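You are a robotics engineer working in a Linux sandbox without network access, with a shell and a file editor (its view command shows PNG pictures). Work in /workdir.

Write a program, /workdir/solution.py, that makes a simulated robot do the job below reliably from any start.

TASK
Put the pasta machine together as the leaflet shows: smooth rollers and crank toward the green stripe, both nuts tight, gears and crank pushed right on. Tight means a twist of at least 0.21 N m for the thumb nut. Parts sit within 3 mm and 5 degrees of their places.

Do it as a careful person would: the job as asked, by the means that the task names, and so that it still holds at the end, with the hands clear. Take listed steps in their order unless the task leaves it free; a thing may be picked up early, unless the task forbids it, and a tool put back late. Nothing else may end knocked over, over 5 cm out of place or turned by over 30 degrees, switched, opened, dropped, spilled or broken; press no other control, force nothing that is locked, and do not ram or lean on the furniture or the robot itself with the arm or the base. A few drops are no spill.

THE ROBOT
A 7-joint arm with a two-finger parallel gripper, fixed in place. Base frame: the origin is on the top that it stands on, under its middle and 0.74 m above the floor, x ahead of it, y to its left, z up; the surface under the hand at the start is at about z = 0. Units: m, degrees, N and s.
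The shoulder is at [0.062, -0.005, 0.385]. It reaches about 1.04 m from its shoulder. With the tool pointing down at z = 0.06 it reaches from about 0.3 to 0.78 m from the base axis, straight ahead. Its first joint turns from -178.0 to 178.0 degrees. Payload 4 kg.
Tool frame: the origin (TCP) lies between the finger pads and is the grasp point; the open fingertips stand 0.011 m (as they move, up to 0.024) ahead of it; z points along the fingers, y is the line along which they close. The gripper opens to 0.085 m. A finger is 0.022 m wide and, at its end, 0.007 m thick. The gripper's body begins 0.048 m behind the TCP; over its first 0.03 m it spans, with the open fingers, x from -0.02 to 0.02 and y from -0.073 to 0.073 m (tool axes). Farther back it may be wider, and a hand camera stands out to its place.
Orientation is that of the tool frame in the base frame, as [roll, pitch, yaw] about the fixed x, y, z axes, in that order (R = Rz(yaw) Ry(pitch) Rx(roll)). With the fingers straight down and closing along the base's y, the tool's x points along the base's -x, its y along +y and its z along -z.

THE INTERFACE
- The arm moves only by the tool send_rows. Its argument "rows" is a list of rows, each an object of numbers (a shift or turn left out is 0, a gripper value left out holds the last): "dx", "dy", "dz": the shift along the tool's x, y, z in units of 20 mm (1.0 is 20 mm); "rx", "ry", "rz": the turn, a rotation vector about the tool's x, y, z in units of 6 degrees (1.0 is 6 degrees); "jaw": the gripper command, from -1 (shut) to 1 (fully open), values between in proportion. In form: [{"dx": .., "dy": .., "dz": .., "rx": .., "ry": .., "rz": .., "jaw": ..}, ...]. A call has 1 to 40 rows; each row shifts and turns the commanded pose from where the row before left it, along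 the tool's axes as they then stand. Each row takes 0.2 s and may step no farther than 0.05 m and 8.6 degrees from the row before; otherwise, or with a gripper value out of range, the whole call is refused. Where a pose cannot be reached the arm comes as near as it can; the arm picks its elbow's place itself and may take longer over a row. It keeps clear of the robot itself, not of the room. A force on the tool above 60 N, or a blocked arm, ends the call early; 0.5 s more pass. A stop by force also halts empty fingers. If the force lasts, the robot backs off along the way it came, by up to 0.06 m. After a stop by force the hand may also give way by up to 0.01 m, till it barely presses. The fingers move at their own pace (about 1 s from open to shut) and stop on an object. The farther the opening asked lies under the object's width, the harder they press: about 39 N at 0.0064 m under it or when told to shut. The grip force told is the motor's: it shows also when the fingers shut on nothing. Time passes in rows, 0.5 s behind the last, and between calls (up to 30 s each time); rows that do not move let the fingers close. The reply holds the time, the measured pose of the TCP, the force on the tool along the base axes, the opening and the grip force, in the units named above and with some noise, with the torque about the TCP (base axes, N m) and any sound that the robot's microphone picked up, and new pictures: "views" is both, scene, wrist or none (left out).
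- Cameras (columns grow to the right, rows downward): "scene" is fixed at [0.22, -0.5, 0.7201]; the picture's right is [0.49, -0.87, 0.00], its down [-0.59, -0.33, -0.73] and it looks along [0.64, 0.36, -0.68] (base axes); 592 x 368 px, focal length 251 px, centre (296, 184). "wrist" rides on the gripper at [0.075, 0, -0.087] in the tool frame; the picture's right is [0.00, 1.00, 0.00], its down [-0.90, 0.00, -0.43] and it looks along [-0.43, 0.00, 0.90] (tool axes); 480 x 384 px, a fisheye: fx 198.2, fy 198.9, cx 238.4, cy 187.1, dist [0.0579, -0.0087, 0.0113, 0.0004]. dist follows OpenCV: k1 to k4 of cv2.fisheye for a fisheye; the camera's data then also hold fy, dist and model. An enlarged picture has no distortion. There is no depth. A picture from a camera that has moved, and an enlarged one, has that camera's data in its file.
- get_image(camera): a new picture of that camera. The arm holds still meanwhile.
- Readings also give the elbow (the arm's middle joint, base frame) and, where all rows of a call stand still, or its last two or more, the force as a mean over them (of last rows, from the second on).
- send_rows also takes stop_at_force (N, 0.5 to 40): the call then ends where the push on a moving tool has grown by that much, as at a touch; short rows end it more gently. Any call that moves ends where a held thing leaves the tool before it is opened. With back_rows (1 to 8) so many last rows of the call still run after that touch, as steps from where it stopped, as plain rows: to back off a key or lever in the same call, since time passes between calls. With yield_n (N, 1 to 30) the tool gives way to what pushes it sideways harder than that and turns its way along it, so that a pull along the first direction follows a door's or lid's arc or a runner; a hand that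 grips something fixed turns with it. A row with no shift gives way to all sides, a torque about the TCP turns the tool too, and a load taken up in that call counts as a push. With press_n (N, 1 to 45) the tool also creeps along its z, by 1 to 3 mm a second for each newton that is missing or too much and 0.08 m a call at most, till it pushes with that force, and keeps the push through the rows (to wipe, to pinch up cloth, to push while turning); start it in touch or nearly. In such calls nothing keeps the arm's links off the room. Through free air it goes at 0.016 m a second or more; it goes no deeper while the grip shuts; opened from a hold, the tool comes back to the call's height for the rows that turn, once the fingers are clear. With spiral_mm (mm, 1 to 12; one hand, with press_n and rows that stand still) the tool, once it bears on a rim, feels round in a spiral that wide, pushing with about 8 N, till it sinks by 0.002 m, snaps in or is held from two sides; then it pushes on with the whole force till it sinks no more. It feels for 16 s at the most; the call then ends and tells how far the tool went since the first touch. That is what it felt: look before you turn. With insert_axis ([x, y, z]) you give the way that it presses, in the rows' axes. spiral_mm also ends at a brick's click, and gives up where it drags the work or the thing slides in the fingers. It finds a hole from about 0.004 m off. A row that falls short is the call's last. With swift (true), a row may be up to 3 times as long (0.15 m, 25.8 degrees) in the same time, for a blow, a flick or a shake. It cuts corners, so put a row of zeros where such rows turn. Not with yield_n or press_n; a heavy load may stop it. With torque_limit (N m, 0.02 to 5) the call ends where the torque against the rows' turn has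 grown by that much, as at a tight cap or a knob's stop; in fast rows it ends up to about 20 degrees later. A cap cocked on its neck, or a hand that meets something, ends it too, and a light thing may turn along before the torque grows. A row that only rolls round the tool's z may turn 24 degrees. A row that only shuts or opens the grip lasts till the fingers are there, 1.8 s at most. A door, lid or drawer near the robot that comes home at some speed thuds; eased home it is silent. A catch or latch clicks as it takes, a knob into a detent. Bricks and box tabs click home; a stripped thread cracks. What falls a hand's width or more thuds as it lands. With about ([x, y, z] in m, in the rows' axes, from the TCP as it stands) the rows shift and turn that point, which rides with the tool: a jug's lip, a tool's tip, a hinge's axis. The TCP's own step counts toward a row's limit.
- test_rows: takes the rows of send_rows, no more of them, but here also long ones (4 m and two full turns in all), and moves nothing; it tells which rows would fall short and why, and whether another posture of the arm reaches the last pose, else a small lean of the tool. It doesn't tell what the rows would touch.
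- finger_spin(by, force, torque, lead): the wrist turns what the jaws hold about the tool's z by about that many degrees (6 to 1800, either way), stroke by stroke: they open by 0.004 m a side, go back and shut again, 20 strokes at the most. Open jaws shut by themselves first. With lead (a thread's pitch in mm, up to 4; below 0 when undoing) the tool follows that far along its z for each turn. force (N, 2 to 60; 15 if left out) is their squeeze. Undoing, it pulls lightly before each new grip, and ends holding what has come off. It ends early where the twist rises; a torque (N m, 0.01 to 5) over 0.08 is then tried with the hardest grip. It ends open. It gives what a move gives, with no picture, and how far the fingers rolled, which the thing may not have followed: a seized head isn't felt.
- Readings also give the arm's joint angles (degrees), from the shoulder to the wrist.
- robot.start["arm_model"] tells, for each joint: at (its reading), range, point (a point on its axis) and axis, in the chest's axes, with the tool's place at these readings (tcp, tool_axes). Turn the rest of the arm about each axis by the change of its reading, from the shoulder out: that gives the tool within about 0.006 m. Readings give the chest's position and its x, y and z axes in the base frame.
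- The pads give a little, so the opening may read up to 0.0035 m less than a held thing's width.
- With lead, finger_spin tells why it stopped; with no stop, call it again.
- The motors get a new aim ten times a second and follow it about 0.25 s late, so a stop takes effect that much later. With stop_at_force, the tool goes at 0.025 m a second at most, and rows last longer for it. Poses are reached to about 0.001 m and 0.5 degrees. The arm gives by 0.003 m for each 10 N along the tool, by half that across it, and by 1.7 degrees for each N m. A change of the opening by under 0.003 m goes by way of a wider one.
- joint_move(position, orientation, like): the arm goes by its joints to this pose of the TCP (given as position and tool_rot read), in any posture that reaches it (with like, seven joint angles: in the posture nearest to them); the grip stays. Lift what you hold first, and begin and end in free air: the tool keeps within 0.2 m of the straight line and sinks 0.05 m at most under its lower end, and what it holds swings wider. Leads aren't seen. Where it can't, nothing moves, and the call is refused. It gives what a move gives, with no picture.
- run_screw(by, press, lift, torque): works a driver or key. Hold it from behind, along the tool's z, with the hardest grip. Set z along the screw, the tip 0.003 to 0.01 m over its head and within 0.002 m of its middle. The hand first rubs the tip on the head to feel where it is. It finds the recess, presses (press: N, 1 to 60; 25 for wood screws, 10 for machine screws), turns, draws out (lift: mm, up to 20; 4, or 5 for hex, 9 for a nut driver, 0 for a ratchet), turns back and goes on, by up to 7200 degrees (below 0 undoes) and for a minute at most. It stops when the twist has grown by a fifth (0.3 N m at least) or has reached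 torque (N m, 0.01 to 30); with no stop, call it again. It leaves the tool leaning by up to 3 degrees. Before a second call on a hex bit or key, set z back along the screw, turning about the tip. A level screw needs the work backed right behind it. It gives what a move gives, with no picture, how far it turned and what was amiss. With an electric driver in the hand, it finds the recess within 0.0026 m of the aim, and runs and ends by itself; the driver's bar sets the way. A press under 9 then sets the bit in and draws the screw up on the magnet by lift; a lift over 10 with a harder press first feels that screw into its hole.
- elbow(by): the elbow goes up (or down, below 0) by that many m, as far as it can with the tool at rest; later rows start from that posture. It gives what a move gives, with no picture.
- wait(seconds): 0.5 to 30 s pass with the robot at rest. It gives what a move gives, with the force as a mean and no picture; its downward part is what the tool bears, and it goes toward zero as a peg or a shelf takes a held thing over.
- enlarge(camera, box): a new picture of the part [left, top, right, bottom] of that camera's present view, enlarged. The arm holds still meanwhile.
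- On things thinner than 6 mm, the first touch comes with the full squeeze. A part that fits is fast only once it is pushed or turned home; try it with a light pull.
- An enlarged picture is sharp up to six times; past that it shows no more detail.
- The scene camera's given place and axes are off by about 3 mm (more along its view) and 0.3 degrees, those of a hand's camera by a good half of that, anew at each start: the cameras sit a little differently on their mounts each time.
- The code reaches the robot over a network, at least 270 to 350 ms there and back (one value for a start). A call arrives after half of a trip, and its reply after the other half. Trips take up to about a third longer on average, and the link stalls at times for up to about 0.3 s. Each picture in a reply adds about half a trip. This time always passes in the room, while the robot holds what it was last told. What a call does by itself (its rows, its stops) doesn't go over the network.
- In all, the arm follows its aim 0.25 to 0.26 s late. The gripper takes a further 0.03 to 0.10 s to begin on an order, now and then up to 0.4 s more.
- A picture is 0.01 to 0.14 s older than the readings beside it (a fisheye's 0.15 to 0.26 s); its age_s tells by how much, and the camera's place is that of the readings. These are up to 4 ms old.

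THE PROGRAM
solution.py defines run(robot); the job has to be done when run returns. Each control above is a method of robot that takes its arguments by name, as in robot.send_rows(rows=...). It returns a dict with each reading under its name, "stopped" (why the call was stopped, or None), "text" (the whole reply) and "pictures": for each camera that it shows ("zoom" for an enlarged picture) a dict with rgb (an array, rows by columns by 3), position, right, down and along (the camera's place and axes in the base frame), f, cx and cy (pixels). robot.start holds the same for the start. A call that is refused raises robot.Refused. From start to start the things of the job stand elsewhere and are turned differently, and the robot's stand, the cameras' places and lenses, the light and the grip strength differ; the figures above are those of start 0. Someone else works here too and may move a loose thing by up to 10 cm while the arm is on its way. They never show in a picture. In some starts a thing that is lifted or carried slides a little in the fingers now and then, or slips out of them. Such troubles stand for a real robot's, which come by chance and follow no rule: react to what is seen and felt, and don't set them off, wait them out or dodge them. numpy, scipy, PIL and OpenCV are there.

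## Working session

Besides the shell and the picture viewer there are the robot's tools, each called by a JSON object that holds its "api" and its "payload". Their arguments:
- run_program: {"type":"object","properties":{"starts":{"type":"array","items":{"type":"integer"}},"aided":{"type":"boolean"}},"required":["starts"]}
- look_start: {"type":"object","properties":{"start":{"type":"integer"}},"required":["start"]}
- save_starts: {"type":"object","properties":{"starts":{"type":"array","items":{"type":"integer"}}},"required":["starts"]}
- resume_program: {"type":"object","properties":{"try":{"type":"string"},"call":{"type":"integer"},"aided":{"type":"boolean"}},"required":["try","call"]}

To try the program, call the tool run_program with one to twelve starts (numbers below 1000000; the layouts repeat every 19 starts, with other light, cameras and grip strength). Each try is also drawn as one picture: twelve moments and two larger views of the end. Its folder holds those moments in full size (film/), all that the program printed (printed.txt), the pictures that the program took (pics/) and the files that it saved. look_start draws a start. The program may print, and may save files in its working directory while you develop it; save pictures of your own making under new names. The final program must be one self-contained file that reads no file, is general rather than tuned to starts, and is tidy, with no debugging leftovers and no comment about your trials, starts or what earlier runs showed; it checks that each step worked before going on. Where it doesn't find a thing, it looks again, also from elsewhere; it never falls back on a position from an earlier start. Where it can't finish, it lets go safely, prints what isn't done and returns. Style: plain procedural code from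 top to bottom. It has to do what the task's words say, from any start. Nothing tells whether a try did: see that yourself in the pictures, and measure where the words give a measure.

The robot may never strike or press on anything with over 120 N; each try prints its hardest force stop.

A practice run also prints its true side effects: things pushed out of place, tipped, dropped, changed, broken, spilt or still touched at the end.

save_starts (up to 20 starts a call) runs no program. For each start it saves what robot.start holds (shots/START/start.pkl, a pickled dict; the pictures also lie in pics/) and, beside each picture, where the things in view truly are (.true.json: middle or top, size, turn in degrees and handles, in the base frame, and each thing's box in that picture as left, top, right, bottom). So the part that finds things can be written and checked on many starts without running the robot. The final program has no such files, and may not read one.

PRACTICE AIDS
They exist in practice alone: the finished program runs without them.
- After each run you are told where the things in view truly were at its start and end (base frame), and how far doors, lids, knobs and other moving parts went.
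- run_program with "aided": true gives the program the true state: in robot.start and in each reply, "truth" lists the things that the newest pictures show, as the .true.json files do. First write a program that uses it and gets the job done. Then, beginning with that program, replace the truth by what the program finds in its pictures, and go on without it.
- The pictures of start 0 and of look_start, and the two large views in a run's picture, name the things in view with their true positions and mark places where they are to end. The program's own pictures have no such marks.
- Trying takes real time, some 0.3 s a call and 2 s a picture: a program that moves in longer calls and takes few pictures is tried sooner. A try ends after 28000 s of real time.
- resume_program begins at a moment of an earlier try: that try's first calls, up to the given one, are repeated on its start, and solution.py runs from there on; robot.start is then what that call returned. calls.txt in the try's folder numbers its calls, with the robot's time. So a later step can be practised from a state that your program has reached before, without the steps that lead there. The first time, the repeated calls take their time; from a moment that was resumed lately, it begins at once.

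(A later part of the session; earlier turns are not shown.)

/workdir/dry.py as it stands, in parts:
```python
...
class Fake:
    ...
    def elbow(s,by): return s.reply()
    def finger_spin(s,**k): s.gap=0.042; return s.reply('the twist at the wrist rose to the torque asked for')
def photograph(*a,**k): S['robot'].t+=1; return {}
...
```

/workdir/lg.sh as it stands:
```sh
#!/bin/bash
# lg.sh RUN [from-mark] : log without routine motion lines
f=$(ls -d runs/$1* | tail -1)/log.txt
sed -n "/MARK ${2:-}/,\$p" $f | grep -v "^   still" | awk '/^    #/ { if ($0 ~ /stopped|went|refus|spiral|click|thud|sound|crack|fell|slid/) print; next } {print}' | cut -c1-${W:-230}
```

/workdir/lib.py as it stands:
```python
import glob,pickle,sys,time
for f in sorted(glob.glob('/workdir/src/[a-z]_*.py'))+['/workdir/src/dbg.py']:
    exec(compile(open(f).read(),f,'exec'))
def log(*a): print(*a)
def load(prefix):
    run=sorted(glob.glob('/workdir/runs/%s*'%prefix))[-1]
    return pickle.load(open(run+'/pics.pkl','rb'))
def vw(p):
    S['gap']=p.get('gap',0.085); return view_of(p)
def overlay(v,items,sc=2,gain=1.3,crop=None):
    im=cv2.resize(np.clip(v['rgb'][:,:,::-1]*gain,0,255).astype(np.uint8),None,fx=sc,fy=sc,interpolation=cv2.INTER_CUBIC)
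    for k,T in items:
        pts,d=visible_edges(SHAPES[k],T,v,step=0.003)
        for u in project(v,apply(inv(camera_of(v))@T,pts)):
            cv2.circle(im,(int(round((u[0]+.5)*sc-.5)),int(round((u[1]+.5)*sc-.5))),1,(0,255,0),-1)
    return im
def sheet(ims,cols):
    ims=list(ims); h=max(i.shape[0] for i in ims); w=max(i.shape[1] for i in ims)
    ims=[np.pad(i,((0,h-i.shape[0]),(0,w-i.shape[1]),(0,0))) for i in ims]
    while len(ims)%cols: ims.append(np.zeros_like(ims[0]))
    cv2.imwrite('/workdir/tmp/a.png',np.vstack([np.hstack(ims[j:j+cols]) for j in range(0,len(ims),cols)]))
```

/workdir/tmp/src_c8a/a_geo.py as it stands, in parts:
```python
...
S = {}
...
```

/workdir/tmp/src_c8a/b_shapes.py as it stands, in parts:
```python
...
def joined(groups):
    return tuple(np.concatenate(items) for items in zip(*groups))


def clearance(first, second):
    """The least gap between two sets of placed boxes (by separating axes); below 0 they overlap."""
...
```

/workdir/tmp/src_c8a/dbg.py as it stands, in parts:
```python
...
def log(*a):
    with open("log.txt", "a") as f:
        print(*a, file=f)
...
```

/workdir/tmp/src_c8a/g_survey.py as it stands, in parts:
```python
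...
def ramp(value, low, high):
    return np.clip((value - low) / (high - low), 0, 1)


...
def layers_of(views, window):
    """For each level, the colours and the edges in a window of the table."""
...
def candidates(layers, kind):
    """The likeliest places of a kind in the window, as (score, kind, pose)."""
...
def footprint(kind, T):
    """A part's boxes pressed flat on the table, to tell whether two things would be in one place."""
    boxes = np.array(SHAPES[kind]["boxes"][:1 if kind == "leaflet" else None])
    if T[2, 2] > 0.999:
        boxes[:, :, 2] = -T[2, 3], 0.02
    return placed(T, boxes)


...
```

View /workdir/tmp/a.png

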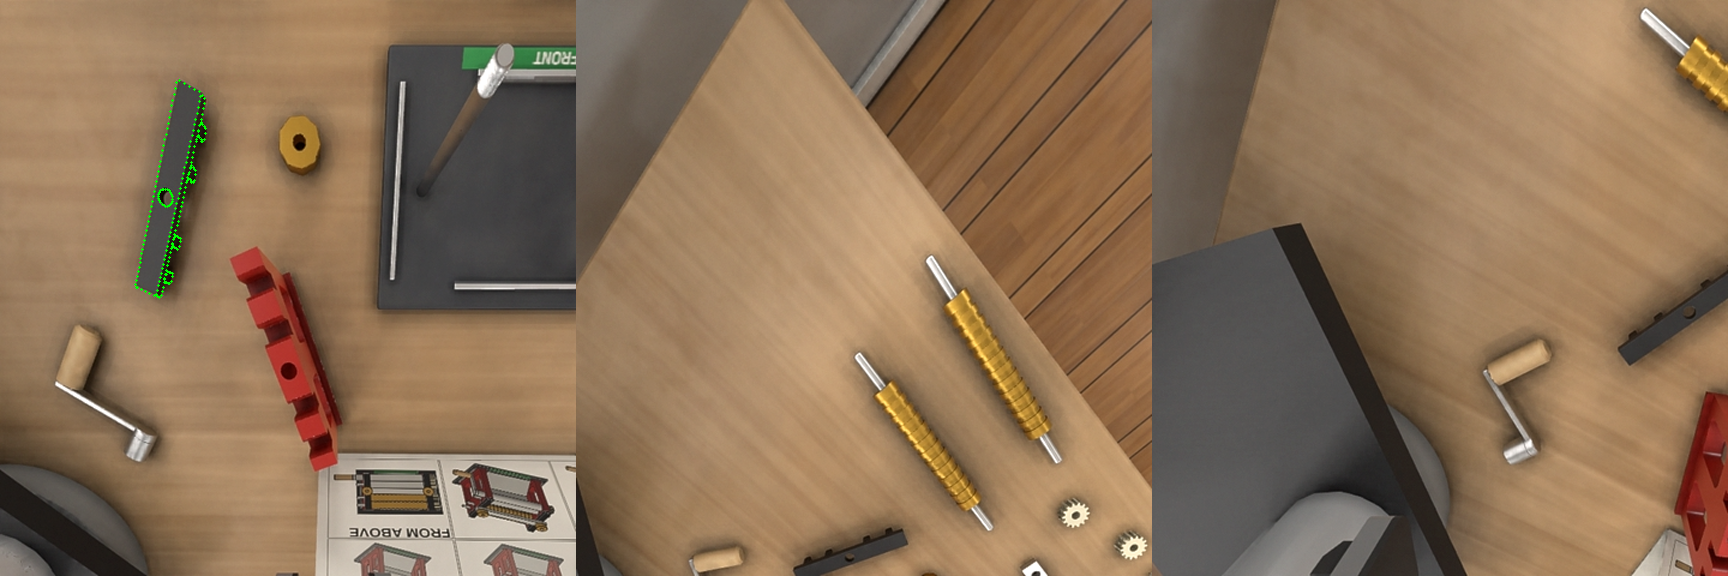

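```bash
cd /workdir && python3 - <<'E'
import glob,re,collections,numpy as np
A=collections.defaultdict(list);B=collections.defaultdict(list);C=collections.defaultdict(list)
for f in glob.glob('runs/02[37]_*/log.txt'):
    for l in open(f):
        if l.startswith('  part'): A[l[7:].split(' (')[0]].append((float(l.split()[-1]),f[5:16]))
        if l.startswith('   still'): B[' '.join(l.split()[1:-1])].append((float(l.split()[-1]),f[5:16]))
        if l.startswith('  close'): C[l[8:].split(' (')[0]].append((float(l.split()[-1]),f[5:16]))
for D,t in ((A,'survey'),(B,'still'),(C,'close')):
    print(t)
    for k,v in D.items():
        v=sorted(v); seen=[];o=[]
        for s,r in v:
            if r not in seen: seen.append(r); o.append('%.2f@%s'%(s,r[-2:]))
        print('  ',k,len(v),'med %.2f'%np.median([s for s,r in v]),*o[:6])
E
grep -H "moved" runs/02[37]_*/log.txt | grep -v start44 | cut -c1-170
```

```text
survey
   base 24 med 0.00 0.00@22 0.00@23 0.00@24 0.00@25 0.00@27 0.00@28
   leaflet 24 med 0.47 0.44@46 0.45@22 0.45@25 0.45@27 0.45@28 0.45@38
   nut 48 med 0.82 0.74@48 0.76@24 0.76@31 0.77@28 0.77@43 0.77@46
   gear 96 med 0.85 0.79@46 0.81@22 0.81@24 0.81@34 0.81@48 0.82@35
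   tie 24 med 0.80 0.75@38 0.77@23 0.77@48 0.78@31 0.78@40 0.78@46
   smooth 48 med 0.78 0.74@40 0.74@49 0.75@25 0.75@27 0.75@30 0.75@31
   bar 47 med 0.60 0.44@44 0.44@45 0.44@47 0.47@31 0.48@39 0.49@38
   grooved 48 med 0.74 0.66@40 0.68@46 0.70@27 0.70@43 0.70@45 0.72@23
   crank 24 med 0.71 0.66@46 0.68@23 0.69@31 0.69@43 0.70@27 0.70@35
   chute 24 med 0.69 0.62@45 0.63@38 0.63@48 0.64@31 0.66@39 0.66@42
   frame 48 med 0.62 0.45@38 0.48@30 0.48@44 0.49@25 0.49@34 0.50@49
still
   nut 185 med 0.81 0.70@38 0.75@48 0.76@23 0.76@25 0.76@28 0.77@36
   bar 154 med 0.64 0.00@40 0.18@47 0.19@44 0.38@49 0.43@31 0.52@22
   frame 50 med 0.71 0.58@34 0.59@44 0.61@38 0.62@25 0.64@40 0.67@28
   chute 44 med 0.63 0.00@39 0.05@23 0.08@43 0.19@41 0.58@36 0.58@48
   gear 343 med 0.84 0.21@43 0.80@22 0.80@23 0.80@24 0.80@46 0.80@49
   smooth 87 med 0.77 0.00@47 0.34@27 0.42@46 0.69@31 0.73@25 0.73@40
   grooved 75 med 0.74 0.05@42 0.67@25 0.69@31 0.69@35 0.69@40 0.70@45
   crank 56 med 0.73 0.65@49 0.66@38 0.69@39 0.69@46 0.70@37 0.70@40
   tie 43 med 0.81 0.73@23 0.78@42 0.78@46 0.79@28 0.79@31 0.79@36
   wheel 119 med 0.63 0.00@22 0.00@23 0.00@25 0.00@27 0.00@28 0.00@34
close
   frame 47 med 0.86 0.77@28 0.79@25 0.79@36 0.79@47 0.81@39 0.82@27
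   chute 38 med 0.73 0.14@41 0.37@38 0.45@39 0.52@36 0.59@49 0.63@22
   smooth 56 med 0.61 0.05@47 0.14@27 0.30@46 0.38@40 0.42@25 0.46@31
   grooved 50 med 0.69 0.01@42 0.25@31 0.37@35 0.51@36 0.54@25 0.56@28
   bar 49 med 0.92 0.66@25 0.69@36 0.71@47 0.73@38 0.74@28 0.74@43
   tie 32 med 0.97 0.90@28 0.93@45 0.94@23 0.94@25 0.94@36 0.94@38
   nut 57 med 0.72 0.51@28 0.57@41 0.61@25 0.62@47 0.65@23 0.68@42
   gear 85 med 0.85 0.70@25 0.70@39 0.72@27 0.72@28 0.73@38 0.74@36
   wheel 95 med 0.82 0.00@27 0.05@25 0.06@22 0.10@23 0.15@41 0.72@28
   crank 27 med 0.62 0.45@25 0.49@47 0.51@27 0.52@36 0.53@41 0.54@37
runs/023_start22/log.txt:   moved wheel [(np.float64(0.4204740822315216), '(482.8 650.7 0.0 | 0.0 0.0 135.1)')]
runs/023_start22/log.txt:   moved wheel [(np.float64(0.41745907068252563), '(292.2 525.5 0.0 | 0.0 0.0 135.1)')]
runs/023_start22/log.txt:   moved wheel [(np.float64(0.4153487980365753), '(484.8 660.8 0.0 | 0.0 0.0 135.1)')]
runs/023_start22/log.txt:   moved wheel [(np.float64(0.428697794675827), '(488.6 662.8 0.0 | 0.0 0.0 135.1)')]
runs/023_start22/log.txt:   moved wheel [(np.float64(0.4253554344177246), '(598.9 835.1 0.0 | 0.0 0.0 135.1)')]
runs/023_start22/log.txt:   moved wheel [(np.float64(0.43204811215400696), '(480.6 652.1 0.0 | 0.0 0.0 135.1)')]
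runs/023_start22/log.txt:   moved wheel [(np.float64(0.4033697545528412), '(591.0 823.7 0.0 | 0.0 0.0 135.1)')]
runs/023_start23/log.txt:   moved chute [(np.float64(0.7202165722846985), '(677.6 -380.2 0.0 | 0.0 0.0 160.1)')]
runs/023_start23/log.txt:   moved wheel [(np.float64(0.42504778504371643), '(488.2 652.9 0.0 | 0.0 0.0 135.1)')]
runs/023_start23/log.txt:   moved wheel [(np.float64(0.42505669593811035), '(560.1 789.9 0.0 | 0.0 0.0 135.1)')]
runs/023_start23/log.txt:   moved wheel [(np.float64(0.35496315360069275), '(701.5 949.3 0.0 | 0.0 0.0 135.1)')]
runs/023_start23/log.txt:   moved wheel [(np.float64(0.44558587670326233), '(487.7 650.7 0.0 | 0.0 0.0 135.1)')]
runs/023_start23/log.txt:   moved wheel [(np.float64(0.3921506702899933), '(589.0 821.5 0.0 | 0.0 0.0 135.1)')]
runs/023_start23/log.txt:   moved wheel [(np.float64(0.428496778011322), '(487.8 660.7 0.0 | 0.0 0.0 135.1)')]
runs/023_start23/log.txt:   moved wheel [(np.float64(0.40305113792419434), '(589.6 823.9 0.0 | 0.0 0.0 135.1)')]
runs/023_start24/log.txt:   moved wheel [(np.float64(0.4792511463165283), '(331.2 592.1 0.0 | 0.0 0.0 135.0)')]
runs/023_start25/log.txt:   moved wheel [(np.float64(0.4238346815109253), '(487.3 650.8 0.0 | 0.0 0.0 135.2)')]
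runs/023_start25/log.txt:   moved wheel [(np.float64(0.43317505717277527), '(602.7 830.1 0.0 | 0.0 0.0 135.2)')]
runs/023_start25/log.txt:   moved wheel [(np.float64(0.4283817708492279), '(466.1 631.1 0.0 | 0.0 0.0 135.2)')]
runs/023_start25/log.txt:   moved wheel [(np.float64(0.4312150478363037), '(313.1 539.0 0.0 | 0.0 0.0 135.2)')]
runs/023_start25/log.txt:   moved wheel [(np.float64(0.42610013484954834), '(482.7 652.4 0.0 | 0.0 0.0 135.2)')]
runs/023_start25/log.txt:   moved wheel [(np.float64(0.4788301885128021), '(300.1 528.7 0.0 | 0.0 0.0 135.2)')]
runs/023_start27/log.txt:   moved wheel [(np.float64(0.4275343120098114), '(484.5 654.8 0.0 | 0.0 0.0 134.8)')]
runs/023_start27/log.txt:   moved wheel [(np.float64(0.4333876073360443), '(324.3 556.8 0.0 | 0.0 0.0 134.8)')]
runs/023_start27/log.txt:   moved wheel [(np.float64(0.42646828293800354), '(467.6 638.9 0.0 | 0.0 0.0 134.8)')]
runs/023_start27/log.txt:   moved wheel [(np.float64(0.41132402420043945), '(306.2 540.8 0.0 | 0.0 0.0 134.8)')]
runs/023_start27/log.txt:   moved wheel [(np.float64(0.4383300244808197), '(490.8 661.8 0.0 | 0.0 0.0 134.8)')]
runs/023_start27/log.txt:   moved wheel [(np.float64(0.4700157642364502), '(724.2 639.1 0.0 | 0.0 0.0 -135.2)')]
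runs/023_start27/log.txt:   moved wheel [(np.float64(0.46299800276756287), '(140.8 28.1 0.0 | 0.0 0.0 -135.2)')]
runs/023_start27/log.txt:   moved wheel [(np.float64(0.4305787682533264), '(468.4 665.2 0.0 | 0.0 0.0 134.8)')]
runs/023_start27/log.txt:   moved wheel [(np.float64(0.5092875361442566), '(294.6 546.8 0.0 | 0.0 0.0 134.8)')]
runs/023_start28/log.txt:   moved wheel [(np.float64(0.44658446311950684), '(-15.8 785.9 0.0 | 0.0 0.0 -180.0)')]
runs/023_start28/log.txt:   moved wheel [(np.float64(0.5206483602523804), '(44.8 1001.9 0.0 | 0.0 0.0 -180.0)')]
runs/023_start28/log.txt:   moved wheel [(np.float64(0.4759581685066223), '(-11.9 794.4 0.0 | 0.0 0.0 -180.0)')]
runs/023_start34/log.txt:   moved wheel [(np.float64(0.3942015469074249), '(438.6 678.4 0.0 | 0.0 0.0 135.1)')]
runs/027_start39/log.txt:   moved chute [(np.float64(0.5073857307434082), '(231.8 -331.8 0.0 | 0.0 0.0 -165.0)')]
runs/027_start40/log.txt:   moved bar [(np.float64(0.6501257419586182), '(598.8 396.2 0.0 | 0.0 0.0 70.1)')]
runs/027_start41/log.txt:   moved chute [(np.float64(0.6749870777130127), '(588.1 -513.9 0.0 | 0.0 0.0 160.1)')]
runs/027_start42/log.txt:   moved grooved [(np.float64(0.7468698024749756), '(449.1 195.0 0.0 | 0.0 0.0 -165.2)')]
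runs/027_start43/log.txt:   moved chute [(np.float64(0.5809638500213623), '(176.6 -182.6 0.0 | 0.0 0.0 145.2)')]
runs/027_start43/log.txt:   moved gear [(np.float64(0.8211185336112976), '(572.3 -67.2 0.0 | 0.0 0.0 45.2)')]
runs/027_start47/log.txt:   moved smooth [(np.float64(0.6119829416275024), '(821.5 429.8 0.0 | 0.0 0.0 -131.9)')]
runs/027_start47/log.txt:   moved bar [(np.float64(0.6606605648994446), '(737.8 285.6 0.0 | 0.0 0.0 -39.9)')]
```

```bash
cd /workdir && for r in 39 41 42 47; do echo "--- $r"; W=175 ./lg.sh 027_start$r | grep -B5 -A4 "moved" | grep -v "^  held\|^  in\|^  seat\|^  check\|^  part" ; done | cut -c1-175
```

```text
--- 39
  close chute (-0.0 0.2 0.0 | 0.0 0.0 0.0) 0.59
    #92 t206 (-436.2 -42.8 74.1 | 0.2 -20.0 150.0) F [ 0.2  0.1 -1.7] M [-0.02  0.02 -0.02] g11.9/43 q -31 46 16 132 23 15 35 stopped in row 4: FORCE
plan chute (-438.7 -40.8 0.0 | 0.0 0.0 149.9) ('(-14.6 0.0 73.2 | 0.0 -10.0 0.0)', '(0.0 0.0 10.0 | 0.0 0.0 180.0)')
  close chute (-0.1 1.0 0.0 | 0.0 0.0 0.1) 0.45
   moved chute [(np.float64(0.5073857307434082), '(231.8 -331.8 0.0 | 0.0 0.0 -165.0)')]
plan chute (-470.2 -133.9 0.0 | 0.0 0.0 149.7) ('(-14.6 0.0 73.2 | 0.0 -10.0 0.0)', '(0.0 0.0 10.0 | 0.0 0.0 180.0)')
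  close chute (0.6 0.1 0.0 | 0.0 0.0 0.1) 0.63
    #117 t264 (15.6 -0.8 85.2 | -0.3 -10.1 -179.8) F [-0.6  0.1 -0.3] M [ 0.08 -0.02 -0.04] g12.1/44 q 17 50 -1 99 8 41 22 stopped in row 8: FORCE
--- 41
== MARK chute call 82 real 259
plan chute (-332.6 207.0 0.0 | 0.0 0.0 28.0) ('(-9.4 0.0 73.2 | 0.0 10.0 0.0)', '(0.0 0.0 10.0 | 0.0 0.0 180.0)')
  close chute (0.8 1.3 0.0 | 0.0 0.0 -2.7) 0.14
   moved chute [(np.float64(0.6749870777130127), '(588.1 -513.9 0.0 | 0.0 0.0 160.1)')]
plan chute (-330.7 261.5 0.0 | 0.0 0.0 25.5) ('(-9.4 0.0 73.2 | 0.0 10.0 0.0)', '(0.0 0.0 10.0 | 0.0 0.0 180.0)')
  close chute (0.3 0.2 0.0 | 0.0 0.0 -0.1) 0.75
  SLID 3.7 4.4
--- 42
== MARK roller4 call 152 real 519
plan grooved (246.6 -206.9 0.0 | 0.0 0.0 -1.3) ('(-0.0 0.0 32.3 | 0.0 -0.0 0.0)', '(-0.0 38.5 112.5 | 45.0 0.0 180.0)')
  close grooved (-0.3 2.0 0.0 | 0.0 0.0 1.9) 0.01
   moved grooved [(np.float64(0.7468698024749756), '(449.1 195.0 0.0 | 0.0 0.0 -165.2)')]
plan grooved (270.4 -141.1 0.0 | 0.0 0.0 60.0) ('(-0.0 0.0 32.3 | 0.0 -0.0 0.0)', '(-0.0 38.5 112.5 | 45.0 0.0 180.0)')
  close grooved (-0.2 0.2 0.0 | 0.0 0.0 0.3) 0.77
--- 47
cal (450.5 314.9 0.0 | 0.0 0.0 -179.9) 0.9303713527851459 [ 0.7423 -0.0306 -1.704 ] [-0.0909  0.1136  0.0441]
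== MARK roller2 call 163 real 489
plan smooth (-303.2 -126.5 0.0 | 0.0 0.0 4.9) ('(6.5 0.0 31.8 | 0.0 20.0 0.0)', '(0.0 -31.8 114.1 | 55.0 0.0 180.0)')
  close smooth (-2.8 4.6 0.0 | 0.0 0.0 2.7) 0.05
   moved smooth [(np.float64(0.6119829416275024), '(821.5 429.8 0.0 | 0.0 0.0 -131.9)')]
   moved bar [(np.float64(0.6606605648994446), '(737.8 285.6 0.0 | 0.0 0.0 -39.9)')]
plan smooth (-354.4 -111.8 0.0 | 0.0 0.0 48.1) ('(7.3 -0.0 30.5 | 0.0 -30.0 180.0)', '(0.0 -31.8 114.1 | 55.0 0.0 180.0)')
  close smooth (-2.9 -2.1 0.0 | 0.0 0.0 2.3) 0.21
    found smooth (-346.5 -105.7 12.2 | -99.1 -0.4 48.3) share 0.68 merit 0.81
    found smooth (-346.4 -105.8 10.4 | 91.4 0.3 -131.7) share 0.67 merit 0.83
```

```bash
cd /workdir && grep -H -B2 -A12 "DOUBT" runs/027_*/log.txt | grep "check\|pushed" | cut -c14-200 | sed 's/log.txt//'; python3 - <<'E'
import glob,re,collections,numpy as np
A=collections.defaultdict(list)
for f in glob.glob('/workdir/runs/027_*/log.txt'):
    for l in open(f):
        m=re.match(r'  check (\w+) \((\S+) (\S+) (\S+) \|.*?\) (\S+) machine \((\S+) (\S+) .*?\) (\S+) (\d+)',l)
        if m: A[m[1]].append((float(m[5]),np.linalg.norm([float(m[i]) for i in (2,3,4)]),np.hypot(float(m[6]),float(m[7])),float(m[8])))
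for k,v in A.items():
    v=np.array(v); print(k,len(v),'share',np.round(np.sort(v[:,0])[:4],2),'med',np.median(v[:,0]),'off',np.round(np.sort(v[:,1])[-4:],1),'machine',np.round(v[:,2].max(),1),v[:,3].min())
E
grep -H "nut over" runs/027_*/log.txt | cut -c14-150 | sed 's/log.txt//; s/the twist at the wrist rose to the torque asked for/ROSE/' | awk '{printf "%s; ", $0} END {print ""}' | cut -c1-2500
```

```text
t40/-  check wheel (0.6 2.4 3.1 | 0.0 0.0 0.0) 0.50 machine (-0.0 0.6 0.0 | 0.0 0.0 0.4) 0.54 1
t47/-  check smooth (0.8 -0.9 -4.5 | 0.0 0.0 0.0) 0.51 machine (-0.8 0.1 0.0 | 0.0 0.0 0.1) 0.73 1
t47/-  check wheel (1.1 3.4 -0.9 | 0.0 0.0 0.0) 0.63 machine (-1.2 -0.3 0.0 | 0.0 0.0 -0.5) 0.56 1
frame 23 share [0.71 0.73 0.79 0.79] med 0.85 off [1.3 1.3 1.7 2.3] machine 1.1 0.68
chute 11 share [0.84 0.84 0.85 0.88] med 0.91 off [2.3 2.3 4.5 4.9] machine 1.0 0.65
smooth 23 share [0.51 0.55 0.63 0.72] med 0.83 off [2.5 2.7 3.1 4.7] machine 1.6 0.7
grooved 22 share [0.66 0.67 0.68 0.68] med 0.78 off [1.2 1.6 2.1 2.2] machine 1.0 0.65
bar 22 share [0.7  0.72 0.76 0.8 ] med 0.855 off [1.9 2.  2.1 2.8] machine 1.0 0.64
tie 11 share [0.9  0.92 0.94 0.94] med 0.98 off [1.  1.3 1.4 1.6] machine 0.9 0.49
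nut 22 share [0.77 0.79 0.79 0.81] med 0.87 off [2.  2.5 2.5 2.7] machine 1.1 0.52
wheel 90 share [0.5  0.57 0.57 0.59] med 0.82 off [4.2 4.5 5.  6.6] machine 2.1 0.42
crank 11 share [0.51 0.55 0.56 0.57] med 0.62 off [1.9 2.7 2.9 3.1] machine 1.6 0.6
t38/:  nut over 5.2 0.3 ; t38/:  nut over 2.6 0.3 ; t38/:  nut over 0.9 0.3 ROSE; t38/:  nut over 4.6 0.3 ; t38/:  nut over 2.5 0.3 ; t38/:  nut over 1.7 0.3 ROSE; t39/:  nut over 5.3 0.3 ; t39/:  nut over 2.1 0.3 ; t39/:  nut over 0.2 0.3 ROSE; t39/:  nut over 5.3 0.3 ; t39/:  nut over 2.5 0.3 ; t39/:  nut over 1.4 0.3 ROSE; t40/:  nut over 4.5 0.3 ; t40/:  nut over 2.4 0.3 ; t40/:  nut over 2.8 0.3 ; t40/:  nut over 2.4 0.26 ROSE; t40/:  nut over 5.5 0.3 ; t40/:  nut over 2.8 0.3 ; t40/:  nut over 1.5 0.3 ROSE; t41/:  nut over 5.0 0.3 ; t41/:  nut over 1.6 0.3 ; t41/:  nut over 0.4 0.3 ; t41/:  nut over 0.3 0.26 ROSE; t41/:  nut over 4.8 0.3 ; t41/:  nut over 1.6 0.3 ; t41/:  nut over 1.0 0.3 ; t41/:  nut over 1.8 0.26 ROSE; t42/:  nut over 6.2 0.3 ; t42/:  nut over 3.8 0.3 ; t42/:  nut over 2.5 0.3 ROSE; t42/:  nut over 4.7 0.3 ; t42/:  nut over 2.4 0.3 ; t42/:  nut over 0.9 0.3 ROSE; t43/:  nut over 7.0 0.3 ; t43/:  nut over 4.3 0.3 ; t43/:  nut over 1.9 0.3 ; t43/:  nut over 1.7 0.26 ROSE; t43/:  nut over 6.0 0.3 ; t43/:  nut over 2.5 0.3 ; t43/:  nut over 2.1 0.3 ROSE; t45/:  nut over 4.9 0.3 ; t45/:  nut over 2.7 0.3 ; t45/:  nut over 1.7 0.3 ROSE; t45/:  nut over 4.7 0.3 ; t45/:  nut over 1.9 0.3 ; t45/:  nut over 1.0 0.3 ROSE; t46/:  nut over 5.1 0.3 ; t46/:  nut over 3.9 0.3 ; t46/:  nut over 3.5 0.3 ROSE; t46/:  nut over 5.5 0.3 ; t46/:  nut over 2.8 0.3 ; t46/:  nut over 2.3 0.3 ROSE; t47/:  nut over 5.7 0.3 ; t47/:  nut over 4.0 0.3 ; t47/:  nut over 3.6 0.3 ROSE; t47/:  nut over 4.5 0.3 ; t47/:  nut over 1.7 0.3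 ; t47/:  nut over 0.8 0.3 ROSE; t48/:  nut over 4.6 0.3 ; t48/:  nut over 1.4 0.3 ; t48/:  nut over 0.7 0.3 ROSE; t48/:  nut over 4.9 0.3 ; t48/:  nut over 2.4 0.3 ; t48/:  nut over 1.9 0.3 ROSE; t49/:  nut over 4.6 0.3 ; t49/:  nut over 2.0 0.3 ; t49/:  nut over 1.9 0.3 ; t49/:  nut over 2.2 0.26 ROSE; t49/:  nut over 5.8 0.3 ; t49/:  nut over 2.6 0.3 ; t49/:  nut over 1.5 0.3 ; t49/:  nut over 1.9 0.26 ; t49/:  nut over 1.9 0.24 ROSE; 
```

```bash
cd /workdir && for r in 46 40 38; do W=175 ./lg.sh 027_start$r | grep -B1 -A3 "close \(smooth\|grooved\|chute\) .* 0\.[0-3]" | cut -c1-150; echo; done; python3 - <<'E'
import pickle
for r in (46,40,38):
    P=pickle.load(open('/workdir/runs/027_start%d/pics.pkl'%r,'rb')); print([k for k in P if 'close_sm' in k or 'close_ch' in k])
E
```

```text
plan chute (-311.9 128.3 0.0 | 0.0 0.0 14.4) ('(-9.4 0.0 73.2 | 0.0 10.0 0.0)', '(0.0 0.0 10.0 | 0.0 0.0 180.0)')
  close chute (0.2 -0.3 0.0 | 0.0 0.0 -0.0) 0.87
  held chute (-0.0 -0.3 0.2 | 0.0 0.8 -0.2) 0.73 (-0.3 0.0 1.4 | 0.1 2.2 -0.7) 0.76
    #96 t217 (7.9 -0.8 83.4 | 0.0 9.9 -180.0) F [ 0.2  1.5 -0.5] M [-0.07  0.01  0.  ] g12.1/31 q -34 59 -35 88 32 51 124 stopped in row 9: FORCE
  in 0.0
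--
plan smooth (-261.6 -224.3 0.0 | 0.0 0.0 177.5) ('(-6.7 -3.1 31.5 | 9.6 -19.7 -3.3)', '(0.0 -47.0 103.0 | 0.0 0.0 0.0)')
  close smooth (-0.2 0.2 0.0 | 0.0 0.0 0.9) 0.30
plan smooth (-261.5 -223.8 0.0 | 0.0 0.0 177.3) ('(-6.7 -3.1 31.5 | 9.6 -19.7 -3.3)', '(0.0 -47.0 103.0 | 0.0 0.0 0.0)')
  close smooth (-0.1 -1.7 0.0 | 0.0 0.0 -0.3) 0.40
  held smooth (0.3 0.7 0.7 | -0.1 0.5 -0.1) 0.82 (0.1 0.7 0.2 | -0.1 1.2 -0.2) 0.84
  in 1.0
  seat smooth (-0.2 0.7 1.0 | 0.1 -0.0 -0.4)
--
plan smooth (-312.2 -102.1 0.0 | 0.0 0.0 5.6) ('(6.5 0.0 31.8 | 0.0 20.0 0.0)', '(-0.0 -31.8 114.1 | 55.0 0.0 180.0)')
  close smooth (-0.8 0.3 0.0 | 0.0 0.0 0.1) 0.61
  held smooth (-0.1 -0.8 0.3 | -0.1 -0.3 0.3) 0.84 (-0.4 -0.9 1.1 | -0.2 -0.2 0.5) 0.88
  in -0.9
  seat smooth (0.1 -0.8 -0.5 | -0.0 0.0 -0.0)
--
plan grooved (326.3 -92.1 0.0 | 0.0 0.0 11.3) ('(0.0 -2.9 30.1 | -9.0 0.0 180.0)', '(0.0 22.0 103.0 | 0.0 0.0 180.0)')
  close grooved (-0.4 3.3 0.0 | 0.0 0.0 -0.3) 0.74
  held grooved (0.0 0.3 -0.2 | 0.0 -0.1 -0.1) 0.79 (0.0 0.3 -0.5 | 0.0 0.0 -0.1) 0.79
    #151 t362 (-1.1 24.8 133.7 | -9.0 0.0 0.1) F [-0.4 -0.4 -1.5] M [ 0.01  0.06 -0.01] g24.1/31 q 3 45 34 106 -51 43 18 stopped in row 19: FORCE
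  in 0.5
--
plan grooved (317.2 -206.9 0.0 | 0.0 0.0 169.5) ('(-0.0 0.0 32.3 | 0.0 -0.0 0.0)', '(0.0 38.5 112.5 | -45.0 0.0 0.0)')
  close grooved (0.1 0.9 0.0 | 0.0 0.0 -0.3) 0.78
  held grooved (0.0 0.5 -0.4 | 0.0 -0.3 -0.2) 0.76 (-0.3 0.6 1.9 | 0.0 -2.5 -0.1) 0.83
  in -0.8
  seat grooved (0.2 0.3 -0.8 | -0.1 -0.1 -0.2)

plan chute (-361.4 0.2 0.0 | 0.0 0.0 162.1) ('(-14.6 0.0 73.2 | 0.0 -10.0 0.0)', '(0.0 0.0 10.0 | 0.0 0.0 0.0)')
  close chute (0.7 0.9 0.0 | 0.0 0.0 0.1) 0.69
  held chute (-0.1 -0.1 -0.5 | 0.0 0.1 0.2) 0.51 (0.1 0.3 0.8 | -0.1 2.4 -0.3) 0.50
    #99 t227 (-15.6 0.4 83.0 | -0.1 -10.3 0.0) F [-0.6  0.1  0.9] M [ 0.02 -0.09 -0.03] g11.8/28 q 28 50 32 110 -66 34 -82 stopped in row 8: FORCE
  in -0.0
--
plan smooth (-251.2 -187.9 0.0 | 0.0 0.0 5.7) ('(-0.0 0.0 30.3 | 0.0 -0.0 0.0)', '(-0.0 -47.0 103.0 | 0.0 0.0 180.0)')
  close smooth (-0.1 1.0 0.0 | 0.0 0.0 0.5) 0.55
  held smooth (-0.0 0.2 0.6 | -0.0 -0.1 0.0) 0.74 (-0.0 0.3 2.7 | -0.0 -1.4 0.1) 0.83
    #117 t268 (0.4 -46.7 133.3 | 0.1 -0.0 179.9) F [ 0.7  0.6 -1.6] M [-0.03  0.04  0.  ] g23.8/27 q -12 52 -32 90 34 48 11 stopped in row 19: FORCE
  in 0.5
--
plan smooth (-309.2 -123.8 0.0 | 0.0 0.0 3.4) ('(0.0 -3.2 32.0 | -9.0 0.0 180.0)', '(0.0 -30.5 109.5 | 45.0 0.0 180.0)')
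  close smooth (0.2 0.9 0.0 | 0.0 0.0 0.5) 0.38
plan smooth (-310.0 -123.8 0.0 | 0.0 0.0 3.5) ('(0.0 -3.2 32.0 | -9.0 0.0 180.0)', '(0.0 -30.5 109.5 | 45.0 0.0 180.0)')
  close smooth (1.1 -0.5 0.0 | 0.0 0.0 -0.3) 0.41
  held smooth (0.0 0.3 0.4 | -0.0 -0.0 -0.1) 0.72 (0.1 0.3 3.3 | 0.0 -1.0 -0.1) 0.80
    #140 t322 (0.2 -5.4 140.2 | -53.9 -0.2 0.2) F [ 0.6  0.4 -2.3] M [ 0.06 -0.04  0.01] g24.2/28 q 34 55 -10 114 89 62 104 stopped in row 14: FORCE
  in 10.3
--
plan grooved (312.8 -95.2 0.0 | 0.0 0.0 160.6) ('(6.7 0.0 29.8 | 0.0 20.0 0.0)', '(-0.0 22.0 103.0 | 0.0 0.0 0.0)')
  close grooved (-0.7 0.1 0.0 | 0.0 0.0 0.2) 0.66
  held grooved (-0.0 0.0 0.1 | -0.1 -0.1 0.2) 0.62 (0.6 -0.1 -1.5 | -0.1 -2.3 0.3) 0.68
  in 0.8
  seat grooved (0.2 0.0 0.8 | 0.4 -0.1 0.2)
--
plan grooved (298.3 -189.4 0.0 | 0.0 0.0 3.7) ('(-7.3 0.0 30.5 | 0.0 -30.0 0.0)', '(0.0 38.5 115.5 | 45.0 0.0 180.0)')
  close grooved (0.5 1.9 0.0 | 0.0 0.0 -1.2) 0.76
  held grooved (-0.3 -0.2 -0.5 | 0.1 -0.3 0.1) 0.86 (-0.4 -0.2 -0.7 | 0.1 -0.4 0.2) 0.84
  in -0.8
  seat grooved (0.6 -0.8 -0.4 | 0.1 0.1 0.0)

plan chute (-364.7 106.2 0.0 | 0.0 0.0 87.3) ('(14.6 -0.0 73.2 | 0.0 -10.0 180.0)', '(0.0 0.0 10.0 | 0.0 0.0 180.0)')
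  close chute (-0.7 0.2 0.0 | 0.0 0.0 -0.0) 0.37
plan chute (-364.3 104.5 0.0 | 0.0 0.0 87.3) ('(14.6 -0.0 73.2 | 0.0 -10.0 180.0)', '(0.0 0.0 10.0 | 0.0 0.0 180.0)')
  close chute (-0.0 0.5 0.0 | 0.0 0.0 0.2) 0.48
  held chute (0.1 0.2 0.6 | 0.0 0.8 0.1) 0.67 (0.1 0.2 0.7 | 0.0 0.9 0.1) 0.67
    #122 t282 (-15.2 0.1 83.3 | -0.0 -9.9 -0.1) F [ 0.6 -0.2  1. ] M [ 0.01 -0.02 -0.07] g12.1/37 q -27 51 -15 100 11 40 -37 stopped in row 8: FORCE
  in 0.5
--
plan smooth (-269.2 -127.7 0.0 | 0.0 0.0 0.1) ('(-0.0 0.0 30.3 | 0.0 -0.0 0.0)', '(-0.0 -47.0 103.0 | 0.0 0.0 0.0)')
  close smooth (-0.3 -0.1 0.0 | 0.0 0.0 -0.1) 0.72
  held smooth (0.0 0.4 0.5 | 0.0 0.1 -0.1) 0.68 (0.0 0.4 1.4 | 0.0 -0.4 -0.1) 0.73
  in -0.0
  seat smooth (0.4 0.5 -0.0 | 0.3 -0.1 0.0)
--
plan smooth (-308.6 -182.9 0.0 | 0.0 0.0 175.0) ('(-3.4 -3.0 30.8 | -9.1 9.9 178.4)', '(0.0 -28.9 114.2 | 35.0 0.0 180.0)')
  close smooth (0.5 -2.5 0.0 | 0.0 0.0 0.5) 0.59
  held smooth (-0.0 0.6 0.0 | -0.1 -0.1 0.4) 0.72 (0.1 0.7 -0.4 | -0.1 -0.5 0.4) 0.73
  in -1.0
  seat smooth (0.1 -0.2 -1.1 | 0.1 -0.1 -0.1)
--
plan grooved (289.9 -161.2 0.0 | 0.0 0.0 178.2) ('(-0.0 2.9 30.1 | -9.0 0.0 0.0)', '(0.0 22.0 103.0 | 0.0 0.0 0.0)')
  close grooved (-0.1 -2.8 0.0 | 0.0 0.0 -0.1) 0.77
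  held grooved (-0.0 0.2 0.1 | -0.0 0.0 0.0) 0.62 (-0.0 -0.2 6.1 | 0.0 0.1 -0.1) 0.69
  in 0.4
  seat grooved (-0.4 -1.0 0.4 | 0.1 -0.1 -0.1)
--
plan grooved (257.4 -221.2 0.0 | 0.0 0.0 177.6) ('(-0.0 0.0 32.3 | 0.0 -0.0 0.0)', '(0.0 40.1 114.2 | -35.0 0.0 0.0)')
  close grooved (0.8 -1.5 0.0 | 0.0 0.0 -1.0) 0.63
  held grooved (-0.0 0.2 -0.3 | -0.0 -0.1 -0.2) 0.78 (0.0 0.3 1.1 | 0.0 -1.5 -0.1) 0.79
  in -1.3
  seat grooved (0.0 0.9 -1.0 | -0.4 0.2 -0.1)

['032_close_chute', '036_close_smooth', '038_close_smooth', '042_close_smooth']
['032_close_chute', '036_close_smooth', '040_close_smooth', '042_close_smooth']
['037_close_chute', '039_close_chute', '043_close_smooth', '047_close_smooth']
```

```bash
cd /workdir && python3 - <<'E'
exec(open('lib.py').read())
ims=[]
for r,n in (('027_start46','036_close_smooth'),('027_start40','040_close_smooth'),('027_start38','037_close_chute')):
    P=load(r); S['mount']=P['info']['mount']; S['machine']=P['info']['machine']; p=P[n]
    ims.append(overlay(vw(p),[(q['kind'],q['pose']) for q in p['parts'] if q['kind']==n.split('_')[-1]],1.1))
sheet(ims,3)
E
sed -n 1,39p src/e_see.py; sed -n 63,223p src/e_see.py
```

```text
# ---------------------------------------------------------------- pictures, and fitting shapes to their edges

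def view_of(picture):
    axes = Rotation.from_matrix(np.stack([picture["right"], picture["down"], picture["along"]], 1)).as_matrix()
    tones = cv2.GaussianBlur(np.sqrt(picture["rgb"].astype(np.float32) + 4) * 10, (0, 0), 0.7)
    return {"told": pose(picture["position"], axes), "f": np.array([picture["f"], picture.get("fy", picture["f"])]),
            "middle": np.array([picture["cx"], picture["cy"]]) - 0.5, "dist": picture.get("dist"),
            "rgb": picture["rgb"], "tones": tones, "gap": S["gap"]}


def hues_only(view):
    """The view with brightness left out, so that glints and shadows make no edges."""
    logs = np.log(cv2.GaussianBlur(view["rgb"].astype(np.float32), (0, 0), 1.0) + 10)
    return dict(view, tones=150 * (logs - logs.mean(2, keepdims=True)))


def camera_of(view):
    return view["told"] @ twist(S["mount"])


def tool_of(view):
    return view["told"] @ inv(CAMERA)


def project(view, points):
    """Pixels of points given in the camera's own axes."""
    if view["dist"] is None:
        return view["f"] * points[..., :2] / np.maximum(points[..., 2:], 1e-3) + view["middle"]
    off = np.linalg.norm(points[..., :2], axis=-1, keepdims=True) + 1e-9
    angle = np.arctan2(off, points[..., 2:])
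    bent = angle * (1 + sum(k * angle ** (2 * i + 2) for i, k in enumerate(view["dist"])))
    return view["f"] * points[..., :2] * bent / off + view["middle"]


def inside(view, pixels, border=3):
    height, width = view["rgb"].shape[:2]
    return np.all((pixels > border) & (pixels < np.array([width, height]) - 1 - border), axis=-1)


def outline(shape, eye, step):
    """Points along a shape's edges as seen from the eye, and the edges' directions there."""
    lines = list(shape["lines"])
    for a, b, radius in shape["rods"]:
        axis = unit(b - a)
        out = eye - a - axis * ((eye - a) @ axis)
        sine = radius / max(np.linalg.norm(out), radius * 1.01)
        for side in (-1, 1):
            offset = radius * (unit(out) * sine + side * np.cross(axis, unit(out)) * np.sqrt(1 - sine**2))
            lines.append((a + offset, b + offset))
    points, directions = [], []
    for a, b in lines:
        n = max(1, int(np.linalg.norm(b - a) / step))
        points.append(a + np.outer((np.arange(n) + 0.5) / n, b - a))
        directions.append(np.tile(unit(b - a), (n, 1)))
    for middle, axis, radius in shape["rings"]:
        u, v = across(axis)
        angles = np.linspace(0, 2 * np.pi, max(24, int(9 * radius / step)), endpoint=False)
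        points.append(middle + radius * (np.outer(np.cos(angles), u) + np.outer(np.sin(angles), v)))
        directions.append(np.outer(-np.sin(angles), u) + np.outer(np.cos(angles), v))
    return np.vstack(points), np.vstack(directions)


def first_hit(eye, rays, solids, shrink=0.0):
    """After how many lengths of each ray the nearest of the solids begins."""
    result = np.full(len(rays), np.inf)
    for normals, offsets in solids:
        rate = rays @ normals.T
        t = (offsets - shrink - normals @ eye) / np.where(np.abs(rate) < 1e-12, 1e-12, rate)
        enter, leave = np.maximum(np.where(rate < 0, t, 0).max(1), 0), np.where(rate >= 0, t, np.inf).min(1)
        result = np.where(enter < leave, np.minimum(result, enter), result)
    return result


def hidden(points, eye, solids, shrink=0.0003):
    return first_hit(eye, points - eye, solids, shrink) < 1


def behind_hand(view, points):
    to_tool = inv(tool_of(view))
    solids = [box_solid(b) for b in finger_boxes(view["gap"]) + [box((-20, 20), (-70, 70), (-90, -55))]]
    return hidden(apply(to_tool, points), apply(to_tool, camera_of(view)[:3, 3]), solids, -0.001)


def visible_edges(shape, T, view, others=(), step=0.002):
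    """The points of a shape's edges that a view shows, in the shape's axes, with their directions."""
    eye = camera_of(view)[:3, 3]
    points, directions = outline(shape, apply(inv(T), eye), step)
    world = apply(T, points)
    seen = inside(view, project(view, apply(inv(camera_of(view)), world)))
    seen &= ~hidden(points, apply(inv(T), eye), shape["solids"]) & ~behind_hand(view, world)
    for other in others:
        back = inv(other["pose"])
        seen &= ~hidden(apply(back, world), apply(back, eye), SHAPES[other["kind"]]["solids"])
    return points[seen], directions[seen]


def pixels_and_normals(view, T, points, directions):
    to_camera = inv(camera_of(view)) @ T
    pixels = project(view, apply(to_camera, points))
    along = unit(project(view, apply(to_camera, points + directions * 1e-4)) - pixels)
    return pixels, along[:, ::-1] * [1, -1]


def nearest_edges(view, pixels, normals, reach):
    """For each pixel, how far along its normal the likeliest edge lies, and how strong that is."""
    steps = np.arange(-np.ceil(reach) - 1.5, np.ceil(reach) + 1.6, 0.5)
    line = pixels[:, None] + steps[:, None] * normals[:, None]
    along = normals[:, None, ::-1] * [1, -1]
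    profile = sum(sample(view["tones"], line + k * along) for k in (-1.5, 0, 1.5)) / 3
    slope = np.linalg.norm(profile[:, 2:] - profile[:, :-2], axis=2)
    before, here, after, steps = slope[:, :-2], slope[:, 1:-1], slope[:, 2:], steps[2:-2]
    score = np.where((here >= before) & (here >= after), np.sqrt(here) * np.exp(-(steps / reach) ** 2), 0)
    at = np.arange(len(score)), score.argmax(1)
    bend = np.minimum(before[at] - 2 * here[at] + after[at], -1e-6)
    return steps[at[1]] + 0.25 * np.clip((before[at] - after[at]) / bend, -1, 1), np.where(score[at] > 0, here[at], 0)


ON_TABLE = np.eye(6)[[0, 1, 5]]


def fit(shape, T, views, free=ON_TABLE, others=(), reaches=(8, 5, 3, 2, 2), calibrate=False, give=0.01):
    """Move a shape along the free twists till its edges lie on those in the views.

    Returns the pose and the share of its edges that were found.
    """
    spread = np.where(np.linalg.norm(free[:, 3:], axis=1) < 0.5, give, 15 * give)
    if calibrate:
        spread = np.r_[spread, [0.0015] * 3, [0.003] * 3]
    gone = np.r_[np.zeros(len(free)), S["mount"] if calibrate else []]
    share = 0.0
    for reach in reaches:
        slopes, misses, strengths = [], [], []
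        for view in views:
            points, directions = visible_edges(shape, T, view, others)
            if len(points) < 4:
                continue
            pixels, normals = pixels_and_normals(view, T, points, directions)
            miss, strength = nearest_edges(view, pixels, normals, reach)
            to_camera = inv(camera_of(view)) @ T
            moved = [to_camera @ twist(way * 1e-5) for way in free]
            if calibrate:
                moved += [twist(-way * 1e-5) @ to_camera for way in np.eye(6)]
            slopes.append(np.stack([((project(view, apply(M, points)) - pixels) * normals).sum(1) / 1e-5 for M in moved], 1))
            misses.append(miss)
            strengths.append(strength)
        if not slopes:
            return T, 0.0
        J, miss, strength = np.vstack(slopes), np.concatenate(misses), np.concatenate(strengths)
        x = np.zeros(len(spread))
        for _ in range(6):
            weight = np.clip((strength - 2) / 8, 0, 1) / (1 + ((miss - J @ x) / (reach / 4)) ** 2) / (reach / 2) ** 2
            x = np.linalg.solve(J.T @ (J * weight[:, None]) + np.diag(spread**-2.0), J.T @ (weight * miss) - gone / spread**2)
        gone = gone + x
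        T = T @ twist(x[:len(free)] @ free)
        if calibrate:
            S["mount"] = gone[-6:]
        share = np.mean((np.abs(miss - J @ x) < 1.3) & (strength > 4))
    return T, share


def fit_close(kind, T, views, free, others=(), give=0.01):
    """Fit a part to near views; a gear first by its outline, then tooth by tooth."""
    if kind not in TEETH:
        return fit(SHAPES[kind], T, views, free, others, give=give)
    reaches = (16, 10, 6, 4) if len(views) == 1 else (6, 4)
    T = fit(SHAPES[kind], T, [hues_only(view) for view in views], free, others, reaches, give=3 * give)[0]
    shape = max(TEETH[kind], key=lambda shape: fit(shape, T, views, free, others, (4, 2), give=give)[1])
    return fit(shape, T, views, free, others, (4, 3, 2, 2), give=give)


def look_from(target, distance, lowest=0.0, heading_near=None, slant=25):
    """A clear, reachable tool pose whose camera looks down on the target, best one first."""
    world = obstacles()
    toward_robot = np.degrees(np.arctan2(SHOULDER[1] - target[1], SHOULDER[0] - target[0]))
    now = joints_for(S["tool"], 12)
    options = []
    for lean in (0, 12, -12, 24, -24, 36):
        outward = turn(Z, toward_robot) @ turn(Y, lean) @ turn(Z, -toward_robot)
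        for back in sorted({0, lean / 2, lean}, key=abs):
            if abs(back) > slant:
                continue
            eye = target + apply(turn(Z, toward_robot) @ turn(Y, back), Z * distance)
            for yaw in range(0, 360, 15):
                T = outward @ turn(Z, yaw) @ DOWN
                T[:3, 3] = eye - T[:3, :3] @ CAMERA[:3, 3]
                sight = unit(apply(inv(T @ CAMERA), target))
                q = joints_for(T)
                if q is None or T[2, 3] < lowest or abs(sight[0]) > 0.35 or not -0.5 < sight[1] < -0.15:
                    continue
                if heading_near is None:
                    swing = abs(q[6] - (0 if now is None else now[6])) / 12
                else:
                    swing = abs((heading(T) - heading_near + 180) % 360 - 180) / 2
                options.append((abs(lean) / 2 + abs(back) + swing, T))
    for cost, T in sorted(options, key=lambda option: option[0]):
        if clearance(moving_boxes(T, S["gap"]), world) > 0.022:
            return T
    return None
```

View /workdir/tmp/a.png

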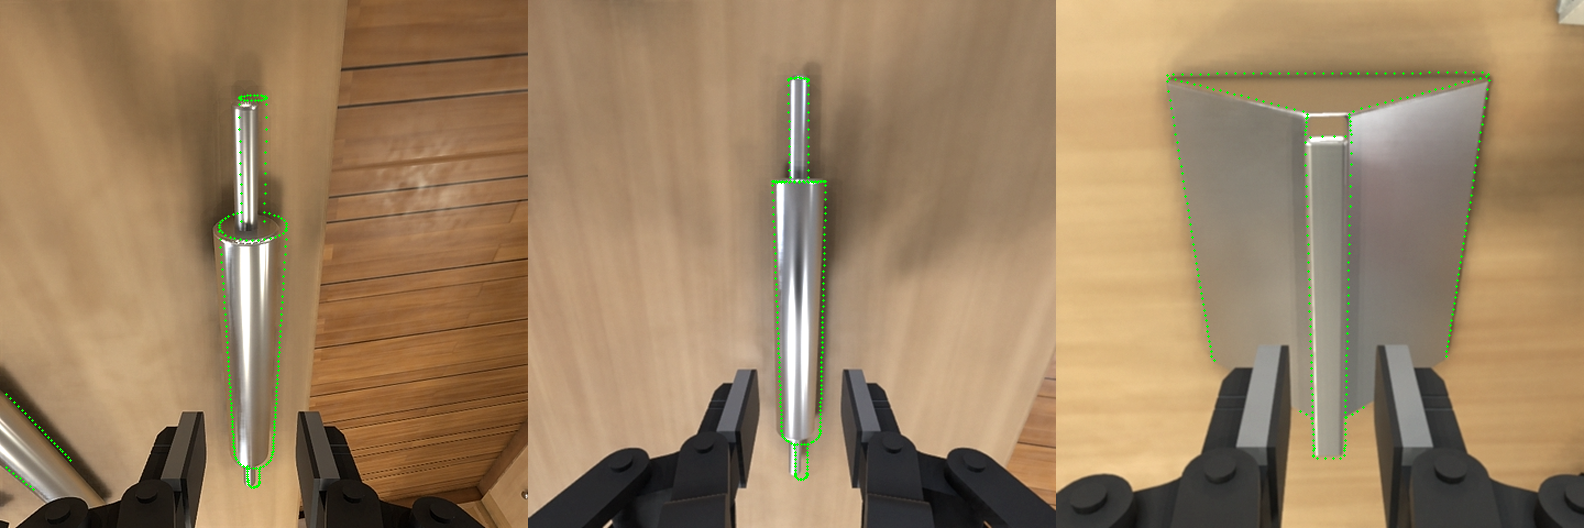

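```bash
cd /workdir && cat lib.py | head -30; cat > tmp/tbar.py <<'E'
exec(open('lib.py').read())
import sys
runs=[r[5:] for r in sorted(glob.glob('runs/02[37]_*'))][int(sys.argv[1])::2]
_col=colours
def mk(lo,hi):
    def colours(plan,seen):
        d=_col(plan,seen)
        r, g, b = np.moveaxis(np.log(plan + 6), 2, 0); tints = np.dstack([r - g, g - b, g])
        off = np.abs(tints - S["wood"]); wood = (seen & (off[..., 0] < 0.09) & (off[..., 1] < 0.13)).astype(np.float32)
        share = cv2.blur(wood, (45, 45))[..., None]
        tints = tints - (cv2.blur(tints * wood[..., None], (45, 45)) + 0.01 * S["wood"]) / (share + 0.01)
        d['dark']=d['grey']*ramp(-tints[...,2]*seen,lo,hi); return d
    return colours
for r in runs:
    P=load(r); M=pickle.load(open('runs/'+r+'/marks.pkl','rb')); st=pickle.loads(M['frame1'][1])
    S.update(mount=st['mount'],machine=st['machine'],table=st['machine'],wood=st['wood'],held=None)
    tb=[t for t in P['info']['truth'] if 'bearing' in str(t.get('name'))]
    tb=[np.array(t['middle'] if 'middle' in t else t['center'])[:2] for t in tb]
    views=[vw(p) for n,p in P.items() if n.endswith('survey')][:8]
    S['parts']=[p for p in st['parts'] if p['fitted']]
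    out=[]
    for lo,hi in ((0.35,0.75),(0.1,0.5),(-0.1,0.35)):
        colours=mk(lo,hi); L=layers_of(views,((-0.62,0.62),(-0.3,0.34)))
        c=candidates(L,'bar'); oth=joined([footprint(p['kind'],p['pose']) for p in st['parts'] if p['kind']!='bar'])
        true=[max([s for s,k,T in c if np.linalg.norm(T[:2,3]-t)<0.012]+[0]) for t in tb]
        false=[(s,T) for s,k,T in c if min(np.linalg.norm(T[:2,3]-t) for t in tb)>0.13]
        free=[s for s,T in false if clearance(footprint('bar',T),oth)>-0.004]
        out.append('%.2f f%.2f/%.2f'%(min(true),max([s for s,T in false]+[0]),max(free+[0])))
    print(r[-2:],*out,sep='   ',flush=True)
E
(python3 tmp/tbar.py 0 > tmp/o0.txt 2>&1 & python3 tmp/tbar.py 1 > tmp/o1.txt 2>&1; wait; cat tmp/o0.txt tmp/o1.txt | sort | tail -30)
```

```text
import glob,pickle,sys,time
for f in sorted(glob.glob('/workdir/src/[a-z]_*.py'))+['/workdir/src/dbg.py']:
    exec(compile(open(f).read(),f,'exec'))
def log(*a): print(*a)
def load(prefix):
    run=sorted(glob.glob('/workdir/runs/%s*'%prefix))[-1]
    return pickle.load(open(run+'/pics.pkl','rb'))
def vw(p):
    S['gap']=p.get('gap',0.085); return view_of(p)
def overlay(v,items,sc=2,gain=1.3,crop=None):
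    im=cv2.resize(np.clip(v['rgb'][:,:,::-1]*gain,0,255).astype(np.uint8),None,fx=sc,fy=sc,interpolation=cv2.INTER_CUBIC)
    for k,T in items:
        pts,d=visible_edges(SHAPES[k],T,v,step=0.003)
        for u in project(v,apply(inv(camera_of(v))@T,pts)):
            cv2.circle(im,(int(round((u[0]+.5)*sc-.5)),int(round((u[1]+.5)*sc-.5))),1,(0,255,0),-1)
    return im
def sheet(ims,cols):
    ims=list(ims); h=max(i.shape[0] for i in ims); w=max(i.shape[1] for i in ims)
    ims=[np.pad(i,((0,h-i.shape[0]),(0,w-i.shape[1]),(0,0))) for i in ims]
    while len(ims)%cols: ims.append(np.zeros_like(ims[0]))
    cv2.imwrite('/workdir/tmp/a.png',np.vstack([np.hstack(ims[j:j+cols]) for j in range(0,len(ims),cols)]))
                                                   ~^^^^^^^^^^
                                                   ~^^^^^^^^^^
    tb=[np.array(t['middle'] if 'middle' in t else t['center'])[:2] for t in tb]
    tb=[np.array(t['middle'] if 'middle' in t else t['center'])[:2] for t in tb]
  File "/workdir/tmp/tbar.py", line 18, in <module>
  File "/workdir/tmp/tbar.py", line 18, in <module>
KeyError: 'center'
KeyError: 'center'
Traceback (most recent call last):
Traceback (most recent call last):
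```

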